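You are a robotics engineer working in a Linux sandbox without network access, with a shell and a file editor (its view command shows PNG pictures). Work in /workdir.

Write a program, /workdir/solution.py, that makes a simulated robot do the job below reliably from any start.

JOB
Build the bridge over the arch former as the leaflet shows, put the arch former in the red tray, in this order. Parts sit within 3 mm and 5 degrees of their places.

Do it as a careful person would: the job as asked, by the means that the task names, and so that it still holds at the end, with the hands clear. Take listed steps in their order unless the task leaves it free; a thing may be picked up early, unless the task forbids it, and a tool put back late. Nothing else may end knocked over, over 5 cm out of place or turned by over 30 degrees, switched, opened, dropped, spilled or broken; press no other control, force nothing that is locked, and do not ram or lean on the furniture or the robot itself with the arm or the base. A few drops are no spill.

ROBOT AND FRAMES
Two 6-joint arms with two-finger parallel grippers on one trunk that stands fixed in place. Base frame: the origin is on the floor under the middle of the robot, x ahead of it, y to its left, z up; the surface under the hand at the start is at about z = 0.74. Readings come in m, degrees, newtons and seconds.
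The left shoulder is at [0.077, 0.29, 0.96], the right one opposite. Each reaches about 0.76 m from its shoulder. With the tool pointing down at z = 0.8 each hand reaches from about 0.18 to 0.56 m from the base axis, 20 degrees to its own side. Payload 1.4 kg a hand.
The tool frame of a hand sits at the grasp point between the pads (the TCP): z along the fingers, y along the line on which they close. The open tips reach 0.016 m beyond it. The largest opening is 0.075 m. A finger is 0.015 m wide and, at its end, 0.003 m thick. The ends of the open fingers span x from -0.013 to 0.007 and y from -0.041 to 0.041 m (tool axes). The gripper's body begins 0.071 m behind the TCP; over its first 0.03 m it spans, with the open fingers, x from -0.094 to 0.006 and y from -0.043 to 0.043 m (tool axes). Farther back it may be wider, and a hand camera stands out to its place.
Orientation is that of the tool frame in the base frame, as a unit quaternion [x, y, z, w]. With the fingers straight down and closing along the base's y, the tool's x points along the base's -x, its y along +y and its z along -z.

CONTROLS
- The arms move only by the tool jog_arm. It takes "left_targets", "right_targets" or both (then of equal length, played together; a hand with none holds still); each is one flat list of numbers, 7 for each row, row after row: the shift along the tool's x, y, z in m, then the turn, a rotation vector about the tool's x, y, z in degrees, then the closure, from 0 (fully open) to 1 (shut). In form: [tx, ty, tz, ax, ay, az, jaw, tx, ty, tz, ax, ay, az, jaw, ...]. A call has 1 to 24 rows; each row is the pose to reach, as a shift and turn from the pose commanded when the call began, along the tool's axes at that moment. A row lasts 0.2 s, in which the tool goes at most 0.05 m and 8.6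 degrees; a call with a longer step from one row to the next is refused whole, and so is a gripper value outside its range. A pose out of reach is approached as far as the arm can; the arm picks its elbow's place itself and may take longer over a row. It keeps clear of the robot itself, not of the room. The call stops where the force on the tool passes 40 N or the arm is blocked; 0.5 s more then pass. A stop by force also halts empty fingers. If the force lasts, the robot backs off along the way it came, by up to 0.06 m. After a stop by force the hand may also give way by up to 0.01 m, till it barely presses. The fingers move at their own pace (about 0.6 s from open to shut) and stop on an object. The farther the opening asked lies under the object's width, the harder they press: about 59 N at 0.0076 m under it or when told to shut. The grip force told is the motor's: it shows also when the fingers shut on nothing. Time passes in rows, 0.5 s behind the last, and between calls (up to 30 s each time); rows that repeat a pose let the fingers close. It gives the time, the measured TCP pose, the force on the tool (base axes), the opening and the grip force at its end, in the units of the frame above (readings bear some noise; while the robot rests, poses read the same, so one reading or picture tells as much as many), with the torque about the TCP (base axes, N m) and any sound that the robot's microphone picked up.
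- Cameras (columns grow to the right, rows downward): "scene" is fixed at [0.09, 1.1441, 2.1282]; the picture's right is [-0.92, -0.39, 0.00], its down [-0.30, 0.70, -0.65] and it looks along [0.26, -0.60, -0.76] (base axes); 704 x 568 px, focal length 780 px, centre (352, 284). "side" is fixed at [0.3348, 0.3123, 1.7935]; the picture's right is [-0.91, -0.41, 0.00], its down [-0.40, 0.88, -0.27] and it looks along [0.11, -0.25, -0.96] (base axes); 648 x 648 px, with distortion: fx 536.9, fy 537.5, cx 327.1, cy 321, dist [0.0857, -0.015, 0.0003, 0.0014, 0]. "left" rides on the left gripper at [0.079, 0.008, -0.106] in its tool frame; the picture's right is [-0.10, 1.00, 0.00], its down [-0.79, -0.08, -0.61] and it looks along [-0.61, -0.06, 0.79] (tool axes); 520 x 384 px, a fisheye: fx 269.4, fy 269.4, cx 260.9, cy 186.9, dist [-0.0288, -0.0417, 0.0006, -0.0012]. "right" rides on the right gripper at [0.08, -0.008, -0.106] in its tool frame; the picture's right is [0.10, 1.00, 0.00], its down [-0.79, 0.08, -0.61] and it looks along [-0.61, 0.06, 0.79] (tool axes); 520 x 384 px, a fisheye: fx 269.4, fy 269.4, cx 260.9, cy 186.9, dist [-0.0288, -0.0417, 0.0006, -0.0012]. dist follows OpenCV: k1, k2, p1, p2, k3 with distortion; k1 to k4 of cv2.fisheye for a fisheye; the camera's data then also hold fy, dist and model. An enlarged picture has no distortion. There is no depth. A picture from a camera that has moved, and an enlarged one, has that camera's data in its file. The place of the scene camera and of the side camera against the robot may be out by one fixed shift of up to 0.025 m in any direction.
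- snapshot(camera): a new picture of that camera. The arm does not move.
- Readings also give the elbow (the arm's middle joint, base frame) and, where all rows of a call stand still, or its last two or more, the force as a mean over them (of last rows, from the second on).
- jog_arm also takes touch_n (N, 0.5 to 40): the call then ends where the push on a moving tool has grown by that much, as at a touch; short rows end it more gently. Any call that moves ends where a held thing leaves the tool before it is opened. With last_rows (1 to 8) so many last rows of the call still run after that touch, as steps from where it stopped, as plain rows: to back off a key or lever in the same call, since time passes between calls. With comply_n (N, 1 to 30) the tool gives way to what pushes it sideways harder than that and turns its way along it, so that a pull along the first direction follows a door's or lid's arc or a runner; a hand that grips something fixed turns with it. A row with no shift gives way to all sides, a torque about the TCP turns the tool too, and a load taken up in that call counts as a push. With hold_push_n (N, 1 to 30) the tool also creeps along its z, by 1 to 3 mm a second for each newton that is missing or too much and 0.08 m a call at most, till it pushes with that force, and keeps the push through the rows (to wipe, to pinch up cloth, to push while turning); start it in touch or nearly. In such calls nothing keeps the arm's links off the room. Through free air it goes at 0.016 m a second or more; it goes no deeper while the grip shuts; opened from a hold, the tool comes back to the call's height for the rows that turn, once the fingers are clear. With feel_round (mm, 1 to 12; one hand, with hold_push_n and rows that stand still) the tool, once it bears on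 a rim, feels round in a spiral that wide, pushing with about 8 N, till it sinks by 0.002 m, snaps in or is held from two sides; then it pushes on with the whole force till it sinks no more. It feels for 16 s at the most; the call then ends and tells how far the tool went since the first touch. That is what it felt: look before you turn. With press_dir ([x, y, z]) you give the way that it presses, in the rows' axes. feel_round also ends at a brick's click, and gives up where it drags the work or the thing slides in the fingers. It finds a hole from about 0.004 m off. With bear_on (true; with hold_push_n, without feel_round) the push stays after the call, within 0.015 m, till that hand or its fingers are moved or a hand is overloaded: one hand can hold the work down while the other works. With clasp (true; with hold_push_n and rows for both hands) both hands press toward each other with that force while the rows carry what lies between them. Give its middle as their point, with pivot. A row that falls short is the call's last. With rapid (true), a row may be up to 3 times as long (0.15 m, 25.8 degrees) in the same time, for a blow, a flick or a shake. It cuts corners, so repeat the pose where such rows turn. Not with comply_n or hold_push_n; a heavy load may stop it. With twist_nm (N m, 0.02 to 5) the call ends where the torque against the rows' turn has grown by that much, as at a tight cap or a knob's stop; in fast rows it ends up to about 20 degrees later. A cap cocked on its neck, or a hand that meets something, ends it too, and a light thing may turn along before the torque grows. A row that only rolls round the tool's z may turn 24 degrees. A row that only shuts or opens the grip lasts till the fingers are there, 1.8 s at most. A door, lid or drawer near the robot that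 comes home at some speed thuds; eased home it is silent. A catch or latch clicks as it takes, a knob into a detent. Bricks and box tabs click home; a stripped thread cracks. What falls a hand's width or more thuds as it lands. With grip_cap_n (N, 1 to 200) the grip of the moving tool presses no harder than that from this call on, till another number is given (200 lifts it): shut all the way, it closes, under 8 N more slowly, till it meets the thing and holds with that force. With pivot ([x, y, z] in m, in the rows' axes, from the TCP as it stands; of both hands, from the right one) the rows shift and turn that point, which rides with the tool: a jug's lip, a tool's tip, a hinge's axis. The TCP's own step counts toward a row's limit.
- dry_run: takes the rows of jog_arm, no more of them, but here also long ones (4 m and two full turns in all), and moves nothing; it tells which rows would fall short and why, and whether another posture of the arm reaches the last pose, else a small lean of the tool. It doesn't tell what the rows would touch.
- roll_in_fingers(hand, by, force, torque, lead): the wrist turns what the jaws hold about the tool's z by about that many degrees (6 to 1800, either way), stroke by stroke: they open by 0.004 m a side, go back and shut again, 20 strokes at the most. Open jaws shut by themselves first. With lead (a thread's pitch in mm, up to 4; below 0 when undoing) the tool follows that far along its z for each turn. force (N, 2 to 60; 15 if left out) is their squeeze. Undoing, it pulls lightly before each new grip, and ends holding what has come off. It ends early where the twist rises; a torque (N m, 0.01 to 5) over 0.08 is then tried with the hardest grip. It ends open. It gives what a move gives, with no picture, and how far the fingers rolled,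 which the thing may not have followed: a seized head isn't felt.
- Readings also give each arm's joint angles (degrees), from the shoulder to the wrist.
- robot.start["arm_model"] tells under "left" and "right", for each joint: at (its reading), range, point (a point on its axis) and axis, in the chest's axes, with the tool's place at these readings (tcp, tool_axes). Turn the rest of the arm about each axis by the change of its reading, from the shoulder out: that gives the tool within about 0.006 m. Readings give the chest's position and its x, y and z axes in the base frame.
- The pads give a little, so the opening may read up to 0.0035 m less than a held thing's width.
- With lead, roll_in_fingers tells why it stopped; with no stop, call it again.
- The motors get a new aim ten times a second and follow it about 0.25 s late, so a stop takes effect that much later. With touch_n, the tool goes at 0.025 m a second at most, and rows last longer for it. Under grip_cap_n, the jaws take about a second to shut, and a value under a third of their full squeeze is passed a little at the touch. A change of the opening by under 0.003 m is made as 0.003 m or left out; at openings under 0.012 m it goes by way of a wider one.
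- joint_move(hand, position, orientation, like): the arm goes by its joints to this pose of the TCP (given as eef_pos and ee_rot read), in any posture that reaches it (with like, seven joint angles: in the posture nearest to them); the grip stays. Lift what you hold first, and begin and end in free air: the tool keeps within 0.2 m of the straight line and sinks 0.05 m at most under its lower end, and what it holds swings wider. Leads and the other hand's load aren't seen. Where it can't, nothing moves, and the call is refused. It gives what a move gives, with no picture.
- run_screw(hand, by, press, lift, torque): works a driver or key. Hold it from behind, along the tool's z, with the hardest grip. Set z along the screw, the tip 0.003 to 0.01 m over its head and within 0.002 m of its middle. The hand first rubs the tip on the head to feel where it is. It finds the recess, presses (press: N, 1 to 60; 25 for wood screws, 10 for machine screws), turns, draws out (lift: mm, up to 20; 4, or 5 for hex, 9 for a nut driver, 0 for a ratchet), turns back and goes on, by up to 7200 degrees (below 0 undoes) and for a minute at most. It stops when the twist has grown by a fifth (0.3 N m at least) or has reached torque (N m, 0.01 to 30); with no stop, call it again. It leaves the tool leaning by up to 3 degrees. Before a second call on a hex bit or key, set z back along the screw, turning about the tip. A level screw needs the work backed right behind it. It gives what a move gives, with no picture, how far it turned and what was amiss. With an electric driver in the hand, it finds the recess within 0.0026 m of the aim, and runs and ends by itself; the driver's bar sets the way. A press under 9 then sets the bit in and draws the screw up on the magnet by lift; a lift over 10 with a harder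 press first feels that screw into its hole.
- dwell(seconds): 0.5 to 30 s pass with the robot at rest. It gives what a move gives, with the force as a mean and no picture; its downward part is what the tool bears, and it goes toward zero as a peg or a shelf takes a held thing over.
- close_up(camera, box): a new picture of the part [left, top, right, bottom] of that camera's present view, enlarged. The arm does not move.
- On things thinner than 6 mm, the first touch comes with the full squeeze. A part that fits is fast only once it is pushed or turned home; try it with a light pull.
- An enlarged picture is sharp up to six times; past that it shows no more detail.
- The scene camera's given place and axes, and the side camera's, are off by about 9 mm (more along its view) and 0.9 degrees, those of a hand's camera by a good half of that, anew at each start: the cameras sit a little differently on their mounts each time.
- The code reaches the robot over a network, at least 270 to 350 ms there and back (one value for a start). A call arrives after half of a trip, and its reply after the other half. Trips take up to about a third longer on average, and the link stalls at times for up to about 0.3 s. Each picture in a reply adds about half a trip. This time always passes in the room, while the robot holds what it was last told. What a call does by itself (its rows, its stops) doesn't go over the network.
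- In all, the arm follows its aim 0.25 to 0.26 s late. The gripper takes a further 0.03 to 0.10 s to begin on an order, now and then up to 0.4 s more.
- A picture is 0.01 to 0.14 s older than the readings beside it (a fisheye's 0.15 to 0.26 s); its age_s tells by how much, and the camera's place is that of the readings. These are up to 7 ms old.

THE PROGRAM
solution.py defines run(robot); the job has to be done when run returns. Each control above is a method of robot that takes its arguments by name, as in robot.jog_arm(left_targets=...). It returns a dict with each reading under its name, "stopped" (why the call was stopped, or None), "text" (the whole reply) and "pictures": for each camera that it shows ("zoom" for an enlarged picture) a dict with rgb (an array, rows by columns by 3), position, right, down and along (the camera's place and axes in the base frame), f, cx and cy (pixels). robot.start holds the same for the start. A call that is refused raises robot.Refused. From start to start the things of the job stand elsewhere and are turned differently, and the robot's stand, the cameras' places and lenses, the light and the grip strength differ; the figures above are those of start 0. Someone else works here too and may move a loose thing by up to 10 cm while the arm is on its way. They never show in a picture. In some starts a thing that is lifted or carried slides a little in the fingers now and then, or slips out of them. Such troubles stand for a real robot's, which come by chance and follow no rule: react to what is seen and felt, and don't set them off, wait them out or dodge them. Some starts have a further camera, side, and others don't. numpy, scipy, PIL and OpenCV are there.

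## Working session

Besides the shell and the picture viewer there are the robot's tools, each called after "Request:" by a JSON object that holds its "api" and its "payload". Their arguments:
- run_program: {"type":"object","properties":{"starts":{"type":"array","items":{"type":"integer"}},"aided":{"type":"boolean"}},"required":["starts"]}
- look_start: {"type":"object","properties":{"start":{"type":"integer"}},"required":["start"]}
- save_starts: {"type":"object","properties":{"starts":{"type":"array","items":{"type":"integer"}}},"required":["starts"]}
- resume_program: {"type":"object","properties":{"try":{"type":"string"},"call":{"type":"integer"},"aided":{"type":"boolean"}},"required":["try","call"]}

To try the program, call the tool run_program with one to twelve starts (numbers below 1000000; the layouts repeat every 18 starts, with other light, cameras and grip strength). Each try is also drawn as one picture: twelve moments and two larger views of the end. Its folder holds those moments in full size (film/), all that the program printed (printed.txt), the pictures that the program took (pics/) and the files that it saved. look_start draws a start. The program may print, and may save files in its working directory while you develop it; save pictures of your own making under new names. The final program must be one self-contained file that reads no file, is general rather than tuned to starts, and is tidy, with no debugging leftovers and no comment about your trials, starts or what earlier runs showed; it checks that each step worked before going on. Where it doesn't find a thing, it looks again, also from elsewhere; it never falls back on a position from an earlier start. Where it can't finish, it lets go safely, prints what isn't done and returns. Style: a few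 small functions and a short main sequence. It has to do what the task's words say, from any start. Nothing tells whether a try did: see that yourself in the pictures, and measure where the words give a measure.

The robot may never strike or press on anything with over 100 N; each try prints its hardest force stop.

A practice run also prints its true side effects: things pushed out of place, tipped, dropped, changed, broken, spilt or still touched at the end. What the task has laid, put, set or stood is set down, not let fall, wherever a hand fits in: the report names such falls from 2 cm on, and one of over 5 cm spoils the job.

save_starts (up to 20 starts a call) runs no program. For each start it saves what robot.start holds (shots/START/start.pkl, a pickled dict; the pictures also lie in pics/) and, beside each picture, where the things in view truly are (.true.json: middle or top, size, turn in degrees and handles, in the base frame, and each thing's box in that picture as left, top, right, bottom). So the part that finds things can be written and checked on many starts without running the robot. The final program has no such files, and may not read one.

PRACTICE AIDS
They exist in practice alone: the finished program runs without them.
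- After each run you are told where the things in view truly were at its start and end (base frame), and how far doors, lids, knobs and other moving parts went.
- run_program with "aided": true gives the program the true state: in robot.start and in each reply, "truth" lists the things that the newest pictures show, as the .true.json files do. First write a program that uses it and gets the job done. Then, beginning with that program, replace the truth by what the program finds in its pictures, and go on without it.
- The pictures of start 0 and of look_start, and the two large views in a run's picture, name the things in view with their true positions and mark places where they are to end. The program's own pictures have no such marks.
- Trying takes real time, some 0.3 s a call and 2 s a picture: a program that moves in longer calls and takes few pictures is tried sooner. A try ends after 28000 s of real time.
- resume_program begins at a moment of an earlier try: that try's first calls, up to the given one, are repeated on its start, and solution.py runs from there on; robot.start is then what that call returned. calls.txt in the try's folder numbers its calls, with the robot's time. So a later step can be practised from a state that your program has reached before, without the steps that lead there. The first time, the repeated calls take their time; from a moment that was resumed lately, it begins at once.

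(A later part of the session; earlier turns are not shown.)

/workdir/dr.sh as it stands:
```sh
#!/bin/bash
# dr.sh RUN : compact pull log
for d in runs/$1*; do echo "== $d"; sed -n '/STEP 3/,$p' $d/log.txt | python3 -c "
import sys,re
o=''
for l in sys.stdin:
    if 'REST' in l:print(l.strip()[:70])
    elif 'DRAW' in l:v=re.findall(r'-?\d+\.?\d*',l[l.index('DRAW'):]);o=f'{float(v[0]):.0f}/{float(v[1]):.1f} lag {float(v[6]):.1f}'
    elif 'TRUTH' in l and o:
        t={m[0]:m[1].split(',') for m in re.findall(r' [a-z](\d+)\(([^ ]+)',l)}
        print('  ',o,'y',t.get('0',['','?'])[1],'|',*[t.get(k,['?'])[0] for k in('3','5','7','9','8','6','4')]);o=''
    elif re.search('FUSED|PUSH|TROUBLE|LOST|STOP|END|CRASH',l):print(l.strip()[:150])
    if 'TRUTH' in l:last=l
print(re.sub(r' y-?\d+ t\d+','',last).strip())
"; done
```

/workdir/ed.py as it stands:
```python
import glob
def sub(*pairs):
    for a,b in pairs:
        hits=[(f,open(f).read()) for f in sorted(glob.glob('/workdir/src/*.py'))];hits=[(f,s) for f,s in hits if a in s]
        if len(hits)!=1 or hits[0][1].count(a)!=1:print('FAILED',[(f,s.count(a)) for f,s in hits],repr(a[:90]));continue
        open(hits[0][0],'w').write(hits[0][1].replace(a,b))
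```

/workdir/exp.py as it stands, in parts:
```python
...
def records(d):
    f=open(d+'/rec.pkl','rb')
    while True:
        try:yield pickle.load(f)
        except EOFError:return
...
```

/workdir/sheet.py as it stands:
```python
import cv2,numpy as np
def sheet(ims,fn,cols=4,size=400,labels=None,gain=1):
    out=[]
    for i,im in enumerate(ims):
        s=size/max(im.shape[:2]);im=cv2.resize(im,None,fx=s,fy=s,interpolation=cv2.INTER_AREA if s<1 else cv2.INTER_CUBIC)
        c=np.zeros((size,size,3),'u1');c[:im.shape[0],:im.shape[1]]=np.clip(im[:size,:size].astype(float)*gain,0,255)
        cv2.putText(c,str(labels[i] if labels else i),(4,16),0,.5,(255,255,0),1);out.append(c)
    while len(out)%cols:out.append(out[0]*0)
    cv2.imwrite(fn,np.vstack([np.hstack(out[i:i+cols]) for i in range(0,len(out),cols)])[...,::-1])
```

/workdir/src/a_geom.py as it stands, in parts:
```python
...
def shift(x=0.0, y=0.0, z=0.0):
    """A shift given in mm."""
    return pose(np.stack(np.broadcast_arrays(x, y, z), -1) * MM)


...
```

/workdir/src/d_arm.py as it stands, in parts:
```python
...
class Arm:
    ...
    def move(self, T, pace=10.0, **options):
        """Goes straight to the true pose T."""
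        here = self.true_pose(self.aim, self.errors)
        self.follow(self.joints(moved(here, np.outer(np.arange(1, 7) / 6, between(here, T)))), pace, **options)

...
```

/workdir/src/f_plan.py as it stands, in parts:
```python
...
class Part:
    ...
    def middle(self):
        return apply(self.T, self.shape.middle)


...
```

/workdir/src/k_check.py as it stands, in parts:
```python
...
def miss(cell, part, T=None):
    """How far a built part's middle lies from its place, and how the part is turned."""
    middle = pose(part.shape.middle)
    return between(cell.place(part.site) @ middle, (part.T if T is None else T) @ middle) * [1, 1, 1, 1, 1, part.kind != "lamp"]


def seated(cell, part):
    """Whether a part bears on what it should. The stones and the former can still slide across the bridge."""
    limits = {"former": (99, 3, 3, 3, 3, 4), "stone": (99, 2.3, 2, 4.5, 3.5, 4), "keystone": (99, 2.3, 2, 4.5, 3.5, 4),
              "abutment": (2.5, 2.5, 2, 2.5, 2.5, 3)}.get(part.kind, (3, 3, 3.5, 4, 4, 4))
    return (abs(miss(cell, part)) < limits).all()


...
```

```bash
cd /workdir; grep -E 'DRAW|TRUTH' runs/031_start109/log.txt | head -34 | sed 's/ a1.*//' | paste - - | cut -c1-150; python3 - <<'E'
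from exp import *
for i,(n,k,r) in enumerate(records('runs/031_start109')):
    if 474<=i+466<=512 and n=='jog_arm':print(i+466,np.array(r['left_eef_pos'])*1000,r['left_force'],r['left_torque'],r['left_grip_width'],r['left_grasp_force'])
E
```

```text
[477] DRAW [ 1.08  0.47 -0.62  0.25 -0.68  0.08] [ 1.22 -0.65  0.29]	[477] TRUTH f0(-1,0.0,-0.3 y-90 t0)
[479] DRAW [ 1.06  0.5  -0.36  0.26 -1.02  0.07] [ 1.12 -0.46  0.27]	[479] TRUTH f0(-1,1.0,-0.3 y-90 t0)
[481] DRAW [ 1.09  0.5  -0.14  0.15 -1.14  0.04] [ 1.27 -1.09  0.24]	[481] TRUTH f0(-1,1.0,-0.3 y-90 t0)
[483] DRAW [ 0.95  0.58 -0.22  0.08 -1.16 -0.08] [ 2.23 -1.5   0.33]	[483] TRUTH f0(-2,1.0,-0.3 y-90 t0)
[485] DRAW [-2.69  1.63  0.33 -0.07 -1.31 -0.09] [ 2.31 -1.01  0.59]	[485] TRUTH f0(-5,2.0,-0.3 y-90 t0)
[487] DRAW [-5.05  1.77  0.46  0.06 -1.42  0.  ] [ 3.67 -0.27  0.36]	[487] TRUTH f0(-7,1.0,-0.3 y-90 t0)
[489] DRAW [-9.63  1.25  0.37 -0.3  -1.18  0.42] [ 2.85 -0.32  0.41]	[489] TRUTH f0(-12,1.0,-0.3 y-89 t0)
[491] DRAW [-12.41   0.84   0.2   -0.37  -1.18   0.49] [ 4.1  -0.13  0.36]	[491] TRUTH f0(-15,0.0,-0.3 y-89 t0)
[493] DRAW [-16.69   0.72  -0.29  -0.21  -0.93   0.48] [3.47 0.3  0.42]	[493] TRUTH f0(-20,0.0,-0.3 y-89 t0)
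[495] DRAW [-20.57   0.19  -0.31   0.21  -0.94   0.59] [ 3.34 -0.21  0.52]	[495] TRUTH f0(-23,-1.0,-0.3 y-89 t0)
[497] DRAW [-25.03   0.13  -0.29   0.12  -0.98   0.58] [ 2.96 -0.28  0.32]	[497] TRUTH f0(-28,-1.0,-0.3 y-89 t0)
[499] DRAW [-28.91   0.09  -0.28   0.03  -1.03   0.43] [ 2.73 -0.52  0.57]	[499] TRUTH
[501] DRAW [-32.66  -0.09  -0.28  -0.15  -1.12   0.35] [ 3.01 -0.63  0.3 ]	[501] TRUTH
[503] DRAW [-34.72  -0.03  -0.32  -0.18  -1.2    0.15] [ 4.59 -0.73  0.23]	[503] TRUTH
[505] DRAW [-39.44   0.47  -0.21   0.12  -1.39   0.38] [ 3.26 -0.81  0.53]	[505] TRUTH
[507] DRAW [-42.41   0.68  -0.46   0.11  -1.51   0.5 ] [ 4.15 -0.66 -0.08]	[507] TRUTH
[509] DRAW [-69.43   0.06  -0.38  -0.01  -1.85   0.11] [ 2.32 -0.47  0.11]	[509] TRUTH
475 [443.1  35.6 791.1] [1.4, -0.3, -0.2] [0.0, 0.01, 0.0] 0.0376 0.1
476 [444.5  35.2 792.5] [1.8, -1.8, 0.6] [0.06, 0.0, 0.01] 0.0218 5.6
478 [444.4  35.3 792.5] [1.6, -1.2, -0.4] [0.11, 0.03, -0.02] 0.0218 5.1
480 [443.4  34.5 792.4] [0.3, -2.1, 1.4] [0.1, 0.08, 0.0] 0.022 5.7
482 [442.6  34.  792.5] [2.8, -1.3, -0.6] [0.03, 0.07, -0.04] 0.022 5.3
484 [439.4  34.2 792.6] [1.6, -1.0, -0.5] [0.01, -0.03, -0.03] 0.0218 5.9
486 [436.6  33.6 792.5] [1.6, -1.0, -0.7] [0.01, -0.07, 0.01] 0.0218 5.3
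488 [432.   32.2 792.3] [1.5, -0.1, 0.7] [-0.01, -0.02, 0.03] 0.0218 5.6
490 [428.5  31.5 792.2] [1.7, -1.1, 0.1] [-0.03, -0.02, 0.05] 0.0218 5.3
492 [424.1  31.4 792.3] [2.1, -0.3, 0.2] [0.0, 0.02, 0.02] 0.0218 5.6
494 [420.2  30.5 792.1] [1.7, -1.0, -0.3] [-0.02, -0.03, 0.03] 0.0218 4.8
496 [415.5  30.4 792.2] [2.1, -1.7, 0.7] [0.01, 0.05, 0.0] 0.0218 5.5
498 [411.2  30.4 792.3] [2.3, -0.6, 0.1] [-0.01, -0.02, -0.01] 0.0218 5.1
500 [407.2  30.4 792. ] [1.9, -0.9, -0.6] [-0.03, 0.01, 0.0] 0.0218 5.4
502 [404.4  30.5 791.8] [1.5, -1.3, 0.9] [0.01, 0.06, 0.01] 0.0218 5.8
504 [399.5  30.5 792.1] [1.3, -1.0, 0.0] [0.0, -0.04, 0.02] 0.0218 5.1
506 [395.8  30.3 791.6] [0.7, -1.0, 1.2] [0.02, -0.04, -0.02] 0.0218 5.2
508 [367.9  29.5 791.4] [0.0, -0.8, -0.2] [0.08, -0.04, -0.06] 0.0218 5.7
510 [365.5  31.1 790. ] [1.5, -1.3, 0.0] [0.0, -0.01, 0.02] 0.038 0.0
511 [367.3  30.1 834.1] [0.0, -0.7, -0.8] [0.0, 0.03, 0.01] 0.038 0.0
```

```bash
cd /workdir; python3 - <<'E'
from ed import sub
sub(('''    """Pulls the held former out in short steps. It brushes the stones unless it keeps the y at which it was seen at rest."""
    arm, former = move.arm, move.part
''','''    """Pulls the held former out in short steps. It brushes the stones unless it keeps the y at which it was seen at rest."""
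    arm, former = move.arm, move.part
    lead = 2.2 * np.tanh((former.middle[1] / MM - 300 * arm.side) / 150)     # under the pull the arm yields towards its shoulder
'''),
('''        arm.move(shift(-length, 0.8 * (y - off[1])) @''','''        arm.move(shift(-length, 0.5 * (y - off[1]) + lead * (count == 0)) @'''),
('''length = min(count, 4) if''','''length = min(2 + count, 4) if'''),
('''x, y = 0.6 + min(0.16 * tilt, 3)''','''x, y = 0.8 + min(0.16 * tilt, 3)'''),
('''SLID = 2.0                                        # mm across the bridge, from which on a stone is pushed back
''',''),
('''if not seated(cell, part) or "stone" in part.kind and abs(miss(cell, part)[0]) > SLID]''','''if not seated(cell, part) or "stone" in part.kind and not -2 < miss(cell, part)[0] < 2.4]'''),
)
E
export OMP_NUM_THREADS=1 OPENBLAS_NUM_THREADS=1; /usr/bin/time -v python3 mock.py 5 2>&1 | grep -E 'Maximum res|calls|stands|Not|TROUBLE' ; free -m; cat /sys/fs/cgroup/memory.max; df -h /workdir | tail -1; du -sh runs
```

```text
               total        used        free      shared  buff/cache   available
Mem:            3984         364        3498          13         365        3619
Swap:              0           0           0
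/dev/vda        252G  5.0G   77G   7% /
3.3G	runscat: /sys/fs/cgroup/memory.max: No such file or directory
```

```bash
cd /workdir; export OMP_NUM_THREADS=1 OPENBLAS_NUM_THREADS=1; echo "import resource;print('rss',resource.getrusage(resource.RUSAGE_SELF).ru_maxrss//1024)" >> mock.py; (python3 mock.py 5 2>&1 | grep -E 'rss|calls|stands|Not|TROUBLE|Error') & (python3 mock.py 7 1 1 2>&1 | grep -E 'rss|calls|stands|Not|TROUBLE|Error|line' | head -30); wait
```

```text
The bridge stands and the former lies in the tray.
calls 414 pics 136 rows 2898 cpu 43.688767006 True
rss 142
[29] TROUBLE injected
[122] TROUBLE injected
[199] TROUBLE injected
[239] TROUBLE injected
[691] TROUBLE injected
[769] TROUBLE injected
Not in place: keystone, stone, stone, stone, stone, stone.
calls 914 pics 350 rows 6284 cpu 120.826682627 True
rss 149
```

Request:
{"api": "run_program", "payload": {"starts": [121,122,123,124,126,128,131,132,133,135], "aided": true}}

```text
start 121: the program ran to its end; ended at 1419 s after 626 calls; force stops 0; side effects: none; picture: runs/032_start121/film.png
truly, at the start (base frame, m): abutment block middle [0.359, -0.332, 0.764], turned 64.0 degrees; abutment block middle [0.483, -0.525, 0.764], turned 16.0 degrees; arch stone middle [0.607, 0.283, 0.753], turned 128.0 degrees; arch stone middle [0.361, 0.217, 0.753], turned 73.0 degrees; arch stone middle [0.622, 0.172, 0.753], turned 87.0 degrees; arch stone middle [0.667, 0.113, 0.753], turned -31.0 degrees; arch stone middle [0.396, 0.108, 0.753], turned 128.0 degrees; arch stone middle [0.515, 0.275, 0.753], turned 172.0 degrees; keystone middle [0.379, 0.3, 0.753], turned 129.0 degrees; bridge pier middle [0.447, -0.349, 0.772], turned -170.0 degrees; bridge pier middle [0.585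, -0.242, 0.772], turned 103.0 degrees; road deck middle [0.347, -0.082, 0.749], turned -90.0 degrees; model lamp post middle [0.475, -0.286, 0.77], turned -130.0 degrees; arch former middle [0.418, -0.138, 0.785], turned -112.0 degrees; red tray top [0.59, -0.385, 0.744], turned -90.0 degrees; red tray middle [0.59, -0.385, 0.752], turned -90.0 degrees
truly, at the end (base frame, m): abutment block middle [0.58, 0.05, 0.774], turned 90.0 degrees; abutment block middle [0.58, -0.15, 0.774], turned -90.0 degrees; arch stone middle [0.579, 0.001, 0.814], turned 90.0 degrees; arch stone middle [0.581, 0.021, 0.795], turned 90.0 degrees; arch stone middle [0.58, -0.023, 0.826], turned 90.0 degrees; arch stone middle [0.579, -0.076, 0.825], turned -90.0 degrees; arch stone middle [0.581, -0.12, 0.795], turned -90.0 degrees; arch stone middle [0.58, -0.1, 0.813], turned 90.0 degrees; keystone middle [0.579, -0.05, 0.83], turned 90.0 degrees; bridge pier middle [0.579, -0.167, 0.822], turned -90.0 degrees; bridge pier middle [0.58, 0.068, 0.822], turned 90.0 degrees; road deck middle [0.58, -0.049, 0.854], turned -90.0 degrees; model lamp post middle [0.579, -0.05, 0.884], turned -112.0 degrees; arch former middle [0.578, -0.381, 0.774], turned -120.0 degrees; red tray top [0.59, -0.385, 0.744], turned -90.0 degrees; red tray middle [0.59, -0.385, 0.752], turned -90.0 degrees
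The bridge stands and the former lies in the tray.

start 122: the program ran to its end; ended at 2842 s after 1101 calls; force stops 1, the hardest at 45 N; side effects: none; picture: runs/032_start122/film.png
truly, at the start (base frame, m): abutment block middle [0.431, -0.379, 0.764], turned -124.0 degrees; abutment block middle [0.362, -0.516, 0.764], turned -103.0 degrees; arch stone middle [0.534, 0.256, 0.753], turned -106.0 degrees; arch stone middle [0.443, 0.279, 0.753], turned 6.0 degrees; arch stone middle [0.479, 0.147, 0.753], turned -147.0 degrees; arch stone middle [0.467, 0.399, 0.753], turned 161.0 degrees; arch stone middle [0.607, 0.139, 0.753], turned 17.0 degrees; arch stone middle [0.625, 0.22, 0.753], turned -64.0 degrees; keystone middle [0.329, 0.155, 0.753], turned -106.0 degrees; bridge pier middle [0.461, -0.252, 0.772], turned 154.0 degrees; bridge pier middle [0.366, -0.298, 0.772], turned 63.0 degrees; road deck middle [0.365, -0.099, 0.749], turned -94.0 degrees; model lamp post middle [0.532, -0.222, 0.77], turned 126.0 degrees; arch former middle [0.517, 0.025, 0.786], turned -178.0 degrees; red tray top [0.59, -0.385, 0.744], turned -90.0 degrees; red tray middle [0.59, -0.385, 0.752], turned -90.0 degrees
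truly, at the end (base frame, m): abutment block middle [0.58, 0.05, 0.774], turned 90.0 degrees; abutment block middle [0.58, -0.15, 0.774], turned -90.0 degrees; arch stone middle [0.581, 0.021, 0.795], turned -90.0 degrees; arch stone middle [0.581, -0.1, 0.813], turned 90.0 degrees; arch stone middle [0.58, -0.119, 0.794], turned 90.0 degrees; arch stone middle [0.581, 0.001, 0.814], turned 89.0 degrees; arch stone middle [0.58, -0.023, 0.825], turned -91.0 degrees; arch stone middle [0.581, -0.076, 0.825], turned 90.0 degrees; keystone middle [0.58, -0.049, 0.831], turned -90.0 degrees; bridge pier middle [0.581, 0.067, 0.822], turned 90.0 degrees; bridge pier middle [0.581, -0.167, 0.822], turned 90.0 degrees; road deck middle [0.529, -0.043, 0.791], turned -88.0 degrees; model lamp post middle [0.532, -0.222, 0.77], turned 126.0 degrees; arch former middle [0.546, -0.049, 0.786], turned -90.0 degrees; red tray top [0.59, -0.385, 0.744], turned -90.0 degrees; red tray middle [0.59, -0.385, 0.752], turned -90.0 degrees

start 123: the program ran to its end; ended at 1448 s after 676 calls; force stops 0; side effects: none; picture: runs/032_start123/film.png
truly, at the start (base frame, m): abutment block middle [0.392, -0.176, 0.764], turned 125.0 degrees; abutment block middle [0.403, -0.367, 0.764], turned -129.0 degrees; arch stone middle [0.428, 0.367, 0.753], turned 20.0 degrees; arch stone middle [0.454, 0.159, 0.753], turned -74.0 degrees; arch stone middle [0.54, 0.509, 0.753], turned -61.0 degrees; arch stone middle [0.691, 0.355, 0.753], turned 139.0 degrees; arch stone middle [0.511, 0.304, 0.753], turned 18.0 degrees; arch stone middle [0.459, 0.476, 0.753], turned -126.0 degrees; keystone middle [0.363, 0.261, 0.753], turned -123.0 degrees; bridge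 pier middle [0.337, -0.281, 0.772], turned 61.0 degrees; bridge pier middle [0.466, -0.179, 0.772], turned -1.0 degrees; road deck middle [0.351, 0.05, 0.749], turned 102.0 degrees; model lamp post middle [0.321, -0.341, 0.77], turned -32.0 degrees; arch former middle [0.538, -0.021, 0.786], turned 129.0 degrees; red tray top [0.59, -0.285, 0.744], turned -90.0 degrees; red tray middle [0.59, -0.285, 0.752], turned -90.0 degrees
truly, at the end (base frame, m): abutment block middle [0.58, 0.15, 0.774], turned 90.0 degrees; abutment block middle [0.58, -0.05, 0.774], turned -90.0 degrees; arch stone middle [0.581, -0.021, 0.795], turned -90.0 degrees; arch stone middle [0.579, 0.076, 0.825], turned -90.0 degrees; arch stone middle [0.58, 0.101, 0.813], turned -90.0 degrees; arch stone middle [0.58, 0.023, 0.825], turned 90.0 degrees; arch stone middle [0.581, 0.12, 0.795], turned 90.0 degrees; arch stone middle [0.581, -0.001, 0.814], turned -89.0 degrees; keystone middle [0.578, 0.05, 0.83], turned 90.0 degrees; bridge pier middle [0.58, -0.067, 0.822], turned 90.0 degrees; bridge pier middle [0.58, 0.167, 0.822], turned 90.0 degrees; road deck middle [0.579, 0.049, 0.854], turned -90.0 degrees; model lamp post middle [0.579, 0.049, 0.884], turned 75.0 degrees; arch former middle [0.576, -0.281, 0.774], turned -121.0 degrees; red tray top [0.59, -0.285, 0.744], turned -90.0 degrees; red tray middle [0.59, -0.285, 0.752], turned -90.0 degrees
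The bridge stands and the former lies in the tray.

start 124: the program ran to its end; ended at 1325 s after 587 calls; force stops 0; side effects: none; picture: runs/032_start124/film.png
truly, at the start (base frame, m): abutment block middle [0.465, -0.092, 0.764], turned -161.0 degrees; abutment block middle [0.381, -0.176, 0.764], turned 47.0 degrees; arch stone middle [0.658, 0.11, 0.753], turned 126.0 degrees; arch stone middle [0.599, 0.249, 0.753], turned -69.0 degrees; arch stone middle [0.362, 0.294, 0.753], turned 36.0 degrees; arch stone middle [0.532, 0.319, 0.753], turned 140.0 degrees; arch stone middle [0.306, 0.373, 0.753], turned 103.0 degrees; arch stone middle [0.591, 0.405, 0.753], turned -39.0 degrees; keystone middle [0.427, 0.339, 0.753], turned -176.0 degrees; bridge pier middle [0.415, -0.27, 0.772], turned -32.0 degrees; bridge pier middle [0.29, -0.161, 0.772], turned -22.0 degrees; road deck middle [0.325, 0.086, 0.749], turned -64.0 degrees; model lamp post middle [0.342, -0.295, 0.77], turned 145.0 degrees; arch former middle [0.513, 0.006, 0.786], turned -180.0 degrees; red tray top [0.54, -0.235, 0.744], turned -90.0 degrees; red tray middle [0.54, -0.235, 0.752], turned -90.0 degrees
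truly, at the end (base frame, m): abutment block middle [0.53, 0.2, 0.774], turned 90.0 degrees; abutment block middle [0.53, 0.0, 0.774], turned -90.0 degrees; arch stone middle [0.53, 0.127, 0.826], turned 90.0 degrees; arch stone middle [0.53, 0.074, 0.825], turned 90.0 degrees; arch stone middle [0.53, 0.03, 0.794], turned 90.0 degrees; arch stone middle [0.53, 0.151, 0.814], turned -90.0 degrees; arch stone middle [0.53, 0.171, 0.795], turned 90.0 degrees; arch stone middle [0.531, 0.05, 0.813], turned -90.0 degrees; keystone middle [0.531, 0.1, 0.831], turned 90.0 degrees; bridge pier middle [0.53, -0.017, 0.822], turned -90.0 degrees; bridge pier middle [0.53, 0.217, 0.822], turned 90.0 degrees; road deck middle [0.53, 0.101, 0.854], turned 90.0 degrees; model lamp post middle [0.53, 0.101, 0.884], turned -145.0 degrees; arch former middle [0.528, -0.228, 0.774], turned -120.0 degrees; red tray top [0.54, -0.235, 0.744], turned -90.0 degrees; red tray middle [0.54, -0.235, 0.752], turned -90.0 degrees
The bridge stands and the former lies in the tray.

start 126: the program ran to its end; ended at 1341 s after 630 calls; force stops 0; side effects: none; picture: runs/032_start126/film.png
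truly, at the start (base frame, m): abutment block middle [0.388, -0.18, 0.764], turned 25.0 degrees; abutment block middle [0.43, -0.383, 0.764], turned -35.0 degrees; arch stone middle [0.386, 0.244, 0.753], turned -57.0 degrees; arch stone middle [0.429, 0.312, 0.753], turned -131.0 degrees; arch stone middle [0.332, 0.369, 0.753], turned -120.0 degrees; arch stone middle [0.371, 0.506, 0.753], turned -178.0 degrees; arch stone middle [0.618, 0.242, 0.753], turned 16.0 degrees; arch stone middle [0.525, 0.444, 0.753], turned 131.0 degrees; keystone middle [0.531, 0.32, 0.753], turned -64.0 degrees; bridge pier middle [0.597, -0.127, 0.772], turned 142.0 degrees; bridge pier middle [0.437, -0.256, 0.772], turned -99.0 degrees; road deck middle [0.377, 0.026, 0.749], turned 96.0 degrees; model lamp post middle [0.518, -0.144, 0.77], turned -129.0 degrees; arch former middle [0.525, 0.012, 0.786], turned 170.0 degrees; red tray top [0.59, -0.285, 0.744], turned -90.0 degrees; red tray middle [0.59, -0.285, 0.752], turned -90.0 degrees
truly, at the end (base frame, m): abutment block middle [0.58, 0.15, 0.774], turned 90.0 degrees; abutment block middle [0.58, -0.05, 0.774], turned -90.0 degrees; arch stone middle [0.579, 0.0, 0.813], turned 90.0 degrees; arch stone middle [0.58, 0.122, 0.795], turned -90.0 degrees; arch stone middle [0.578, 0.024, 0.825], turned -90.0 degrees; arch stone middle [0.58, 0.101, 0.813], turned -90.0 degrees; arch stone middle [0.577, 0.077, 0.825], turned -90.0 degrees; arch stone middle [0.58, -0.02, 0.794], turned 90.0 degrees; keystone middle [0.577, 0.05, 0.83], turned -90.0 degrees; bridge pier middle [0.58, 0.167, 0.822], turned 90.0 degrees; bridge pier middle [0.58, -0.067, 0.822], turned -90.0 degrees; road deck middle [0.581, 0.05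, 0.854], turned 90.0 degrees; model lamp post middle [0.581, 0.05, 0.884], turned -175.0 degrees; arch former middle [0.577, -0.28, 0.774], turned -120.0 degrees; red tray top [0.59, -0.285, 0.744], turned -90.0 degrees
The bridge stands and the former lies in the tray.

start 128: the program ran to its end; ended at 1219 s after 553 calls; force stops 0; side effects: none; picture: runs/032_start128/film.png
truly, at the start (base frame, m): abutment block middle [0.3, -0.305, 0.764], turned 152.0 degrees; abutment block middle [0.355, -0.404, 0.764], turned 169.0 degrees; arch stone middle [0.279, 0.135, 0.753], turned 176.0 degrees; arch stone middle [0.629, -0.141, 0.753], turned 4.0 degrees; arch stone middle [0.319, 0.048, 0.753], turned -82.0 degrees; arch stone middle [0.329, 0.216, 0.753], turned 72.0 degrees; arch stone middle [0.608, 0.065, 0.753], turned 80.0 degrees; arch stone middle [0.41, 0.072, 0.753], turned 2.0 degrees; keystone middle [0.485, 0.08, 0.753], turned 4.0 degrees; bridge pier middle [0.276, -0.523, 0.772], turned 144.0 degrees; bridge pier middle [0.373, -0.556, 0.772], turned 94.0 degrees; road deck middle [0.376, -0.218, 0.749], turned -76.0 degrees; model lamp post middle [0.302, -0.637, 0.77], turned -170.0 degrees; arch former middle [0.428, -0.116, 0.786], turned -113.0 degrees; red tray top [0.54, -0.535, 0.744], turned -90.0 degrees; red tray middle [0.54, -0.535, 0.752], turned -90.0 degrees
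truly, at the end (base frame, m): abutment block middle [0.53, -0.1, 0.774], turned 90.0 degrees; abutment block middle [0.53, -0.3, 0.774], turned -90.0 degrees; arch stone middle [0.53, -0.226, 0.825], turned -90.0 degrees; arch stone middle [0.53, -0.25, 0.813], turned -90.0 degrees; arch stone middle [0.531, -0.129, 0.795], turned -90.0 degrees; arch stone middle [0.53, -0.149, 0.814], turned 90.0 degrees; arch stone middle [0.53, -0.173, 0.825], turned -90.0 degrees; arch stone middle [0.53, -0.27, 0.794], turned -90.0 degrees; keystone middle [0.53, -0.2, 0.83], turned 90.0 degrees; bridge pier middle [0.53, -0.317, 0.822], turned 90.0 degrees; bridge pier middle [0.53, -0.083, 0.822], turned 90.0 degrees; road deck middle [0.53, -0.2, 0.854], turned -90.0 degrees; model lamp post middle [0.53, -0.2, 0.884], turned 155.0 degrees; arch former middle [0.53, -0.544, 0.774], turned -60.0 degrees; red tray top [0.54, -0.535, 0.744], turned -90.0 degrees; red tray middle [0.54, -0.535, 0.752], turned -90.0 degrees
The bridge stands and the former lies in the tray.

start 131: the program ran to its end; ended at 1429 s after 632 calls; force stops 0; side effects: none; picture: runs/032_start131/film.png
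truly, at the start (base frame, m): abutment block middle [0.422, -0.468, 0.764], turned 63.0 degrees; abutment block middle [0.471, -0.243, 0.764], turned 75.0 degrees; arch stone middle [0.533, 0.367, 0.753], turned -164.0 degrees; arch stone middle [0.4, 0.419, 0.753], turned -8.0 degrees; arch stone middle [0.616, 0.326, 0.753], turned 81.0 degrees; arch stone middle [0.472, 0.179, 0.753], turned 16.0 degrees; arch stone middle [0.462, 0.016, 0.753], turned -3.0 degrees; arch stone middle [0.492, 0.253, 0.753], turned -128.0 degrees; keystone middle [0.632, 0.261, 0.753], turned 64.0 degrees; bridge pier middle [0.494, -0.165, 0.772], turned -155.0 degrees; bridge pier middle [0.452, -0.382, 0.772], turned -173.0 degrees; road deck middle [0.394, -0.009, 0.749], turned -86.0 degrees; model lamp post middle [0.456, -0.089, 0.77], turned 35.0 degrees; arch former middle [0.675, -0.164, 0.784], turned -168.0 degrees; red tray top [0.64, -0.335, 0.744], turned -90.0 degrees; red tray middle [0.64, -0.335, 0.752], turned -90.0 degrees
truly, at the end (base frame, m): abutment block middle [0.63, 0.1, 0.774], turned 90.0 degrees; abutment block middle [0.63, -0.1, 0.774], turned -90.0 degrees; arch stone middle [0.63, -0.05, 0.813], turned -90.0 degrees; arch stone middle [0.632, 0.071, 0.795], turned 90.0 degrees; arch stone middle [0.631, 0.028, 0.826], turned 90.0 degrees; arch stone middle [0.629, -0.026, 0.826], turned -90.0 degrees; arch stone middle [0.629, -0.069, 0.794], turned -90.0 degrees; arch stone middle [0.63, 0.052, 0.814], turned 90.0 degrees; keystone middle [0.631, 0.001, 0.83], turned 90.0 degrees; bridge pier middle [0.63, 0.117, 0.822], turned -90.0 degrees; bridge pier middle [0.63, -0.117, 0.822], turned -90.0 degrees; road deck middle [0.573, -0.011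, 0.807], turned -91.0 degrees; model lamp post middle [0.456, -0.089, 0.77], turned 35.0 degrees; arch former middle [0.597, 0.001, 0.786], turned -90.0 degrees; red tray top [0.64, -0.335, 0.744], turned -90.0 degrees
Not done: setting piers, deck and lamp, drawing the former out, checking the bridge, putting the former in the tray. The trouble: the bridge does not show where it stood.

start 132: the program ran to its end; ended at 1745 s after 774 calls; force stops 0; side effects: none; picture: runs/032_start132/film.png
truly, at the start (base frame, m): abutment block middle [0.37, -0.19, 0.764], turned 85.0 degrees; abutment block middle [0.471, -0.2, 0.764], turned 140.0 degrees; arch stone middle [0.421, 0.291, 0.753], turned 106.0 degrees; arch stone middle [0.521, 0.45, 0.753], turned 93.0 degrees; arch stone middle [0.39, 0.219, 0.753], turned -32.0 degrees; arch stone middle [0.445, 0.526, 0.753], turned 87.0 degrees; arch stone middle [0.446, 0.382, 0.753], turned 6.0 degrees; arch stone middle [0.641, 0.311, 0.753], turned -11.0 degrees; keystone middle [0.572, 0.279, 0.753], turned -105.0 degrees; bridge pier middle [0.485, -0.097, 0.772], turned 22.0 degrees; bridge pier middle [0.699, -0.036, 0.772], turned 95.0 degrees; road deck middle [0.472, 0.09, 0.749], turned -85.0 degrees; model lamp post middle [0.43, -0.345, 0.77], turned 14.0 degrees; arch former middle [0.616, 0.145, 0.786], turned -13.0 degrees; red tray top [0.64, -0.285, 0.744], turned -90.0 degrees; red tray middle [0.64, -0.285, 0.752], turned -90.0 degrees
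truly, at the end (base frame, m): abutment block middle [0.63, 0.15, 0.774], turned 90.0 degrees; abutment block middle [0.63, -0.05, 0.774], turned -90.0 degrees; arch stone middle [0.631, -0.001, 0.814], turned -90.0 degrees; arch stone middle [0.631, 0.12, 0.795], turned 90.0 degrees; arch stone middle [0.629, 0.023, 0.825], turned 90.0 degrees; arch stone middle [0.632, -0.021, 0.795], turned 90.0 degrees; arch stone middle [0.631, 0.101, 0.813], turned 90.0 degrees; arch stone middle [0.63, 0.076, 0.825], turned -90.0 degrees; keystone middle [0.63, 0.05, 0.83], turned 90.0 degrees; bridge pier middle [0.629, 0.167, 0.822], turned 90.0 degrees; bridge pier middle [0.63, -0.068, 0.822], turned 90.0 degrees; road deck middle [0.63, 0.05, 0.854], turned -90.0 degrees; model lamp post middle [0.63, 0.05, 0.884], turned 61.0 degrees; arch former middle [0.629, -0.278, 0.774], turned -120.0 degrees; red tray top [0.64, -0.285, 0.744], turned -90.0 degrees
Not in place: stone.

start 133: the program ran to its end; ended at 1686 s after 737 calls; force stops 0; side effects: none; picture: runs/032_start133/film.png
truly, at the start (base frame, m): abutment block middle [0.419, -0.24, 0.764], turned -28.0 degrees; abutment block middle [0.442, -0.428, 0.764], turned -101.0 degrees; arch stone middle [0.472, 0.078, 0.753], turned -134.0 degrees; arch stone middle [0.56, 0.332, 0.753], turned 8.0 degrees; arch stone middle [0.476, 0.281, 0.753], turned -178.0 degrees; arch stone middle [0.398, 0.254, 0.753], turned -20.0 degrees; arch stone middle [0.395, 0.506, 0.753], turned 45.0 degrees; arch stone middle [0.501, 0.5, 0.753], turned -61.0 degrees; keystone middle [0.486, 0.354, 0.753], turned 121.0 degrees; bridge pier middle [0.476, -0.057, 0.772], turned 58.0 degrees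; bridge pier middle [0.366, -0.32, 0.772], turned -164.0 degrees; road deck middle [0.396, 0.059, 0.749], turned -88.0 degrees; model lamp post middle [0.357, -0.132, 0.77], turned 30.0 degrees; arch former middle [0.689, -0.116, 0.784], turned 88.0 degrees; red tray top [0.599, -0.341, 0.744], turned 10.0 degrees
truly, at the end (base frame, m): abutment block middle [0.63, -0.05, 0.774], turned -90.0 degrees; abutment block middle [0.63, 0.15, 0.774], turned 90.0 degrees; arch stone middle [0.632, -0.02, 0.794], turned 90.0 degrees; arch stone middle [0.632, 0.121, 0.795], turned 90.0 degrees; arch stone middle [0.632, 0.0, 0.813], turned -90.0 degrees; arch stone middle [0.63, 0.077, 0.826], turned -90.0 degrees; arch stone middle [0.629, 0.024, 0.825], turned -90.0 degrees; arch stone middle [0.631, 0.101, 0.814], turned 89.0 degrees; keystone middle [0.63, 0.051, 0.83], turned 90.0 degrees; bridge pier middle [0.63, 0.167, 0.822], turned 90.0 degrees; bridge pier middle [0.63, -0.068, 0.822], turned -89.0 degrees; road deck middle [0.579, 0.046, 0.791], turned 89.0 degrees; model lamp post middle [0.46, 0.102, 0.748], turned 142.0 degrees; arch former middle [0.594, 0.051, 0.786], turned -90.0 degrees; red tray top [0.599, -0.341, 0.744], turned 10.0 degrees
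Not done: setting piers, deck and lamp, drawing the former out, checking the bridge, putting the former in the tray. The trouble: the bridge does not show where it stood.

start 135: the program ran to its end; ended at 1135 s after 510 calls; force stops 0; side effects: none; picture: runs/032_start135/film.png
truly, at the start (base frame, m): abutment block middle [0.303, -0.242, 0.764], turned -97.0 degrees; abutment block middle [0.233, -0.34, 0.764], turned 91.0 degrees; arch stone middle [0.336, 0.262, 0.753], turned 43.0 degrees; arch stone middle [0.242, 0.194, 0.753], turned 124.0 degrees; arch stone middle [0.367, 0.349, 0.753], turned -161.0 degrees; arch stone middle [0.309, 0.143, 0.753], turned -103.0 degrees; arch stone middle [0.533, 0.435, 0.753], turned -112.0 degrees; arch stone middle [0.434, 0.467, 0.753], turned 76.0 degrees; keystone middle [0.525, 0.272, 0.753], turned 0.0 degrees; bridge pier middle [0.32, -0.446, 0.772], turned 53.0 degrees; bridge pier middle [0.364, -0.321, 0.772], turned -45.0 degrees; road deck middle [0.291, -0.043, 0.749], turned -66.0 degrees; model lamp post middle [0.331, -0.375, 0.77], turned -164.0 degrees; arch former middle [0.53, 0.099, 0.786], turned 41.0 degrees; red tray top [0.49, -0.335, 0.744], turned -90.0 degrees; red tray middle [0.49, -0.335, 0.752], turned -90.0 degrees
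truly, at the end (base frame, m): abutment block middle [0.48, -0.1, 0.774], turned -90.0 degrees; abutment block middle [0.48, 0.1, 0.774], turned 90.0 degrees; arch stone middle [0.48, 0.052, 0.814], turned -90.0 degrees; arch stone middle [0.48, 0.027, 0.825], turned 90.0 degrees; arch stone middle [0.479, 0.071, 0.795], turned -90.0 degrees; arch stone middle [0.481, -0.07, 0.795], turned 90.0 degrees; arch stone middle [0.481, -0.05, 0.813], turned 90.0 degrees; arch stone middle [0.48, -0.026, 0.825], turned -90.0 degrees; keystone middle [0.48, 0.0, 0.83], turned -90.0 degrees; bridge pier middle [0.48, -0.118, 0.822], turned 90.0 degrees; bridge pier middle [0.48, 0.117, 0.822], turned -90.0 degrees; road deck middle [0.48, 0.0, 0.854], turned -90.0 degrees; model lamp post middle [0.48, 0.0, 0.884], turned -139.0 degrees; arch former middle [0.477, -0.343, 0.774], turned -60.0 degrees; red tray top [0.49, -0.335, 0.744], turned -90.0 degrees; red tray middle [0.49, -0.335, 0.752], turned -90.0 degrees
The bridge stands and the former lies in the tray.
```

```bash
cd /workdir
for d in runs/032*; do echo "== $d"; grep -E 'TROUBLE|LOST|STOP|REPICK|PUSH|CRASH|END' $d/log.txt | cut -c1-120 | head -14; done
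```

```text
== runs/032_start121
[86] TROUBLE the abutment is not where it was seen
[625] END [] real 2551 cpu 172
== runs/032_start122
[162] STOP ['time_s: 410.7', "right joints allow a turn about the tool's z of: [10.0, -20.0]", 'stops so far: 1, the har
[162] TROUBLE the right arm did not get there: stopped in row 8 (right hand): the force on the tool passed its limit at 
[181] LOST form0
[203] TROUBLE the former is not where it was seen
[422] PUSH ston7 [2.62 0.   0.   0.   0.   0.  ] [-1. -0. -0.] right 20 -90 10.0
[572] LOST deck12
[619] TROUBLE not found: deck
[640] LOST form0
[659] TROUBLE the bridge does not show where it stood
[757] TROUBLE not found: deck, former
[840] TROUBLE not found: deck, former
[929] TROUBLE not found: deck, former
[1026] TROUBLE not found: deck, former
[1101] CRASH Traceback (most recent call last):
== runs/032_start123
[198] PUSH ston3 [ 1.79 -2.45 -0.66  0.34  0.2   0.39] [-0.    0.81 -0.59] right 30 0 4.25
[212] TROUBLE the stone is not where it was seen
[515] REPICK lamp13
[675] END [] real 2503 cpu 171
== runs/032_start124
[217] TROUBLE the stone is not where it was seen
[586] END [] real 2211 cpu 153
== runs/032_start126
[629] END [] real 2397 cpu 143
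== runs/032_start128
[552] END [] real 2070 cpu 138
== runs/032_start131
[271] REPICK ston5
[400] PUSH keys9 [ 1.28 -0.46  2.65  0.15 -1.05  0.16] [-0. -0. -1.] left 40 30 4.5
[494] TROUBLE the bridge does not show where it stood
[511] LOST form0
[520] TROUBLE the bridge does not show where it stood
[537] TROUBLE the bridge does not show where it stood
[556] TROUBLE the bridge does not show where it stood
[574] TROUBLE the bridge does not show where it stood
[591] TROUBLE the bridge does not show where it stood
[609] TROUBLE the bridge does not show where it stood
[626] TROUBLE the bridge does not show where it stood
[631] END [] real 2271 cpu 154
== runs/032_start132
[339] PUSH ston8 [4.05 0.   0.   0.   0.   0.  ] [-1. -0. -0.] left 30 90 13.25
[379] PUSH keys9 [-0.12  0.05  1.49 -0.15 -4.17 -0.14] [-0. -0. -1.] left 40 0 4.0
[472] TROUBLE the lamp is not where it was seen
[537] TROUBLE the lamp is not where it was seen
[773] END ['ston3'] real 3048 cpu 197
== runs/032_start133
[194] REPICK ston3
[445] TROUBLE the deck sits too far askew in the fingers
[520] TROUBLE the deck sits too far askew in the fingers
[594] TROUBLE the deck sits too far askew in the fingers
[699] TROUBLE the bridge does not show where it stood
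[712] TROUBLE the bridge does not show where it stood
[718] TROUBLE the bridge does not show where it stood
[725] TROUBLE the bridge does not show where it stood
[731] TROUBLE the bridge does not show where it stood
[736] END [] real 2927 cpu 189
== runs/032_start135
[267] TROUBLE the keystone is not where it was seen
[509] END [] real 2053 cpu 131
```

```bash
cd /workdir; ls; wc -l src/*.py
```

```text
__pycache__
cells
col1.py
deckcal.py
det.py
dev0.py
dr.sh
e1.py
e2.py
e3.py
ed.py
exp.py
f.sh
fing1.py
fing2.py
fits.py
k3.py
kcal.pkl
kcal.py
kcal2.py
kin0.py
lagfit.py
lay.py
lg.sh
lib.py
main_run.py
meas1.py
meas2.py
meas3.py
meas4.py
mock.py
mont.py
old
pics
pullcal.py
pushtest.py
q1.py
q2.py
q3.py
restcal.py
resume.json
runs
seeded_run.py
sheet.py
shots
slips.py
solution.py
src
start0
stats.py
stats2.py
survey_collect.py
t1.py
t2.py
t3.py
t4.py
t5.py
tr.py
v0.py
v1.py
views
vis0.py
x_pull.py
  141 src/a_geom.py
   92 src/b_shapes.py
  114 src/c_vision.py
  258 src/d_arm.py
  179 src/f_plan.py
   76 src/g_cell.py
  149 src/h_hands.py
  205 src/i_find.py
   71 src/j_job.py
  164 src/k_check.py
  217 src/l_build.py
   62 src/m_main.py
 1728 total
```

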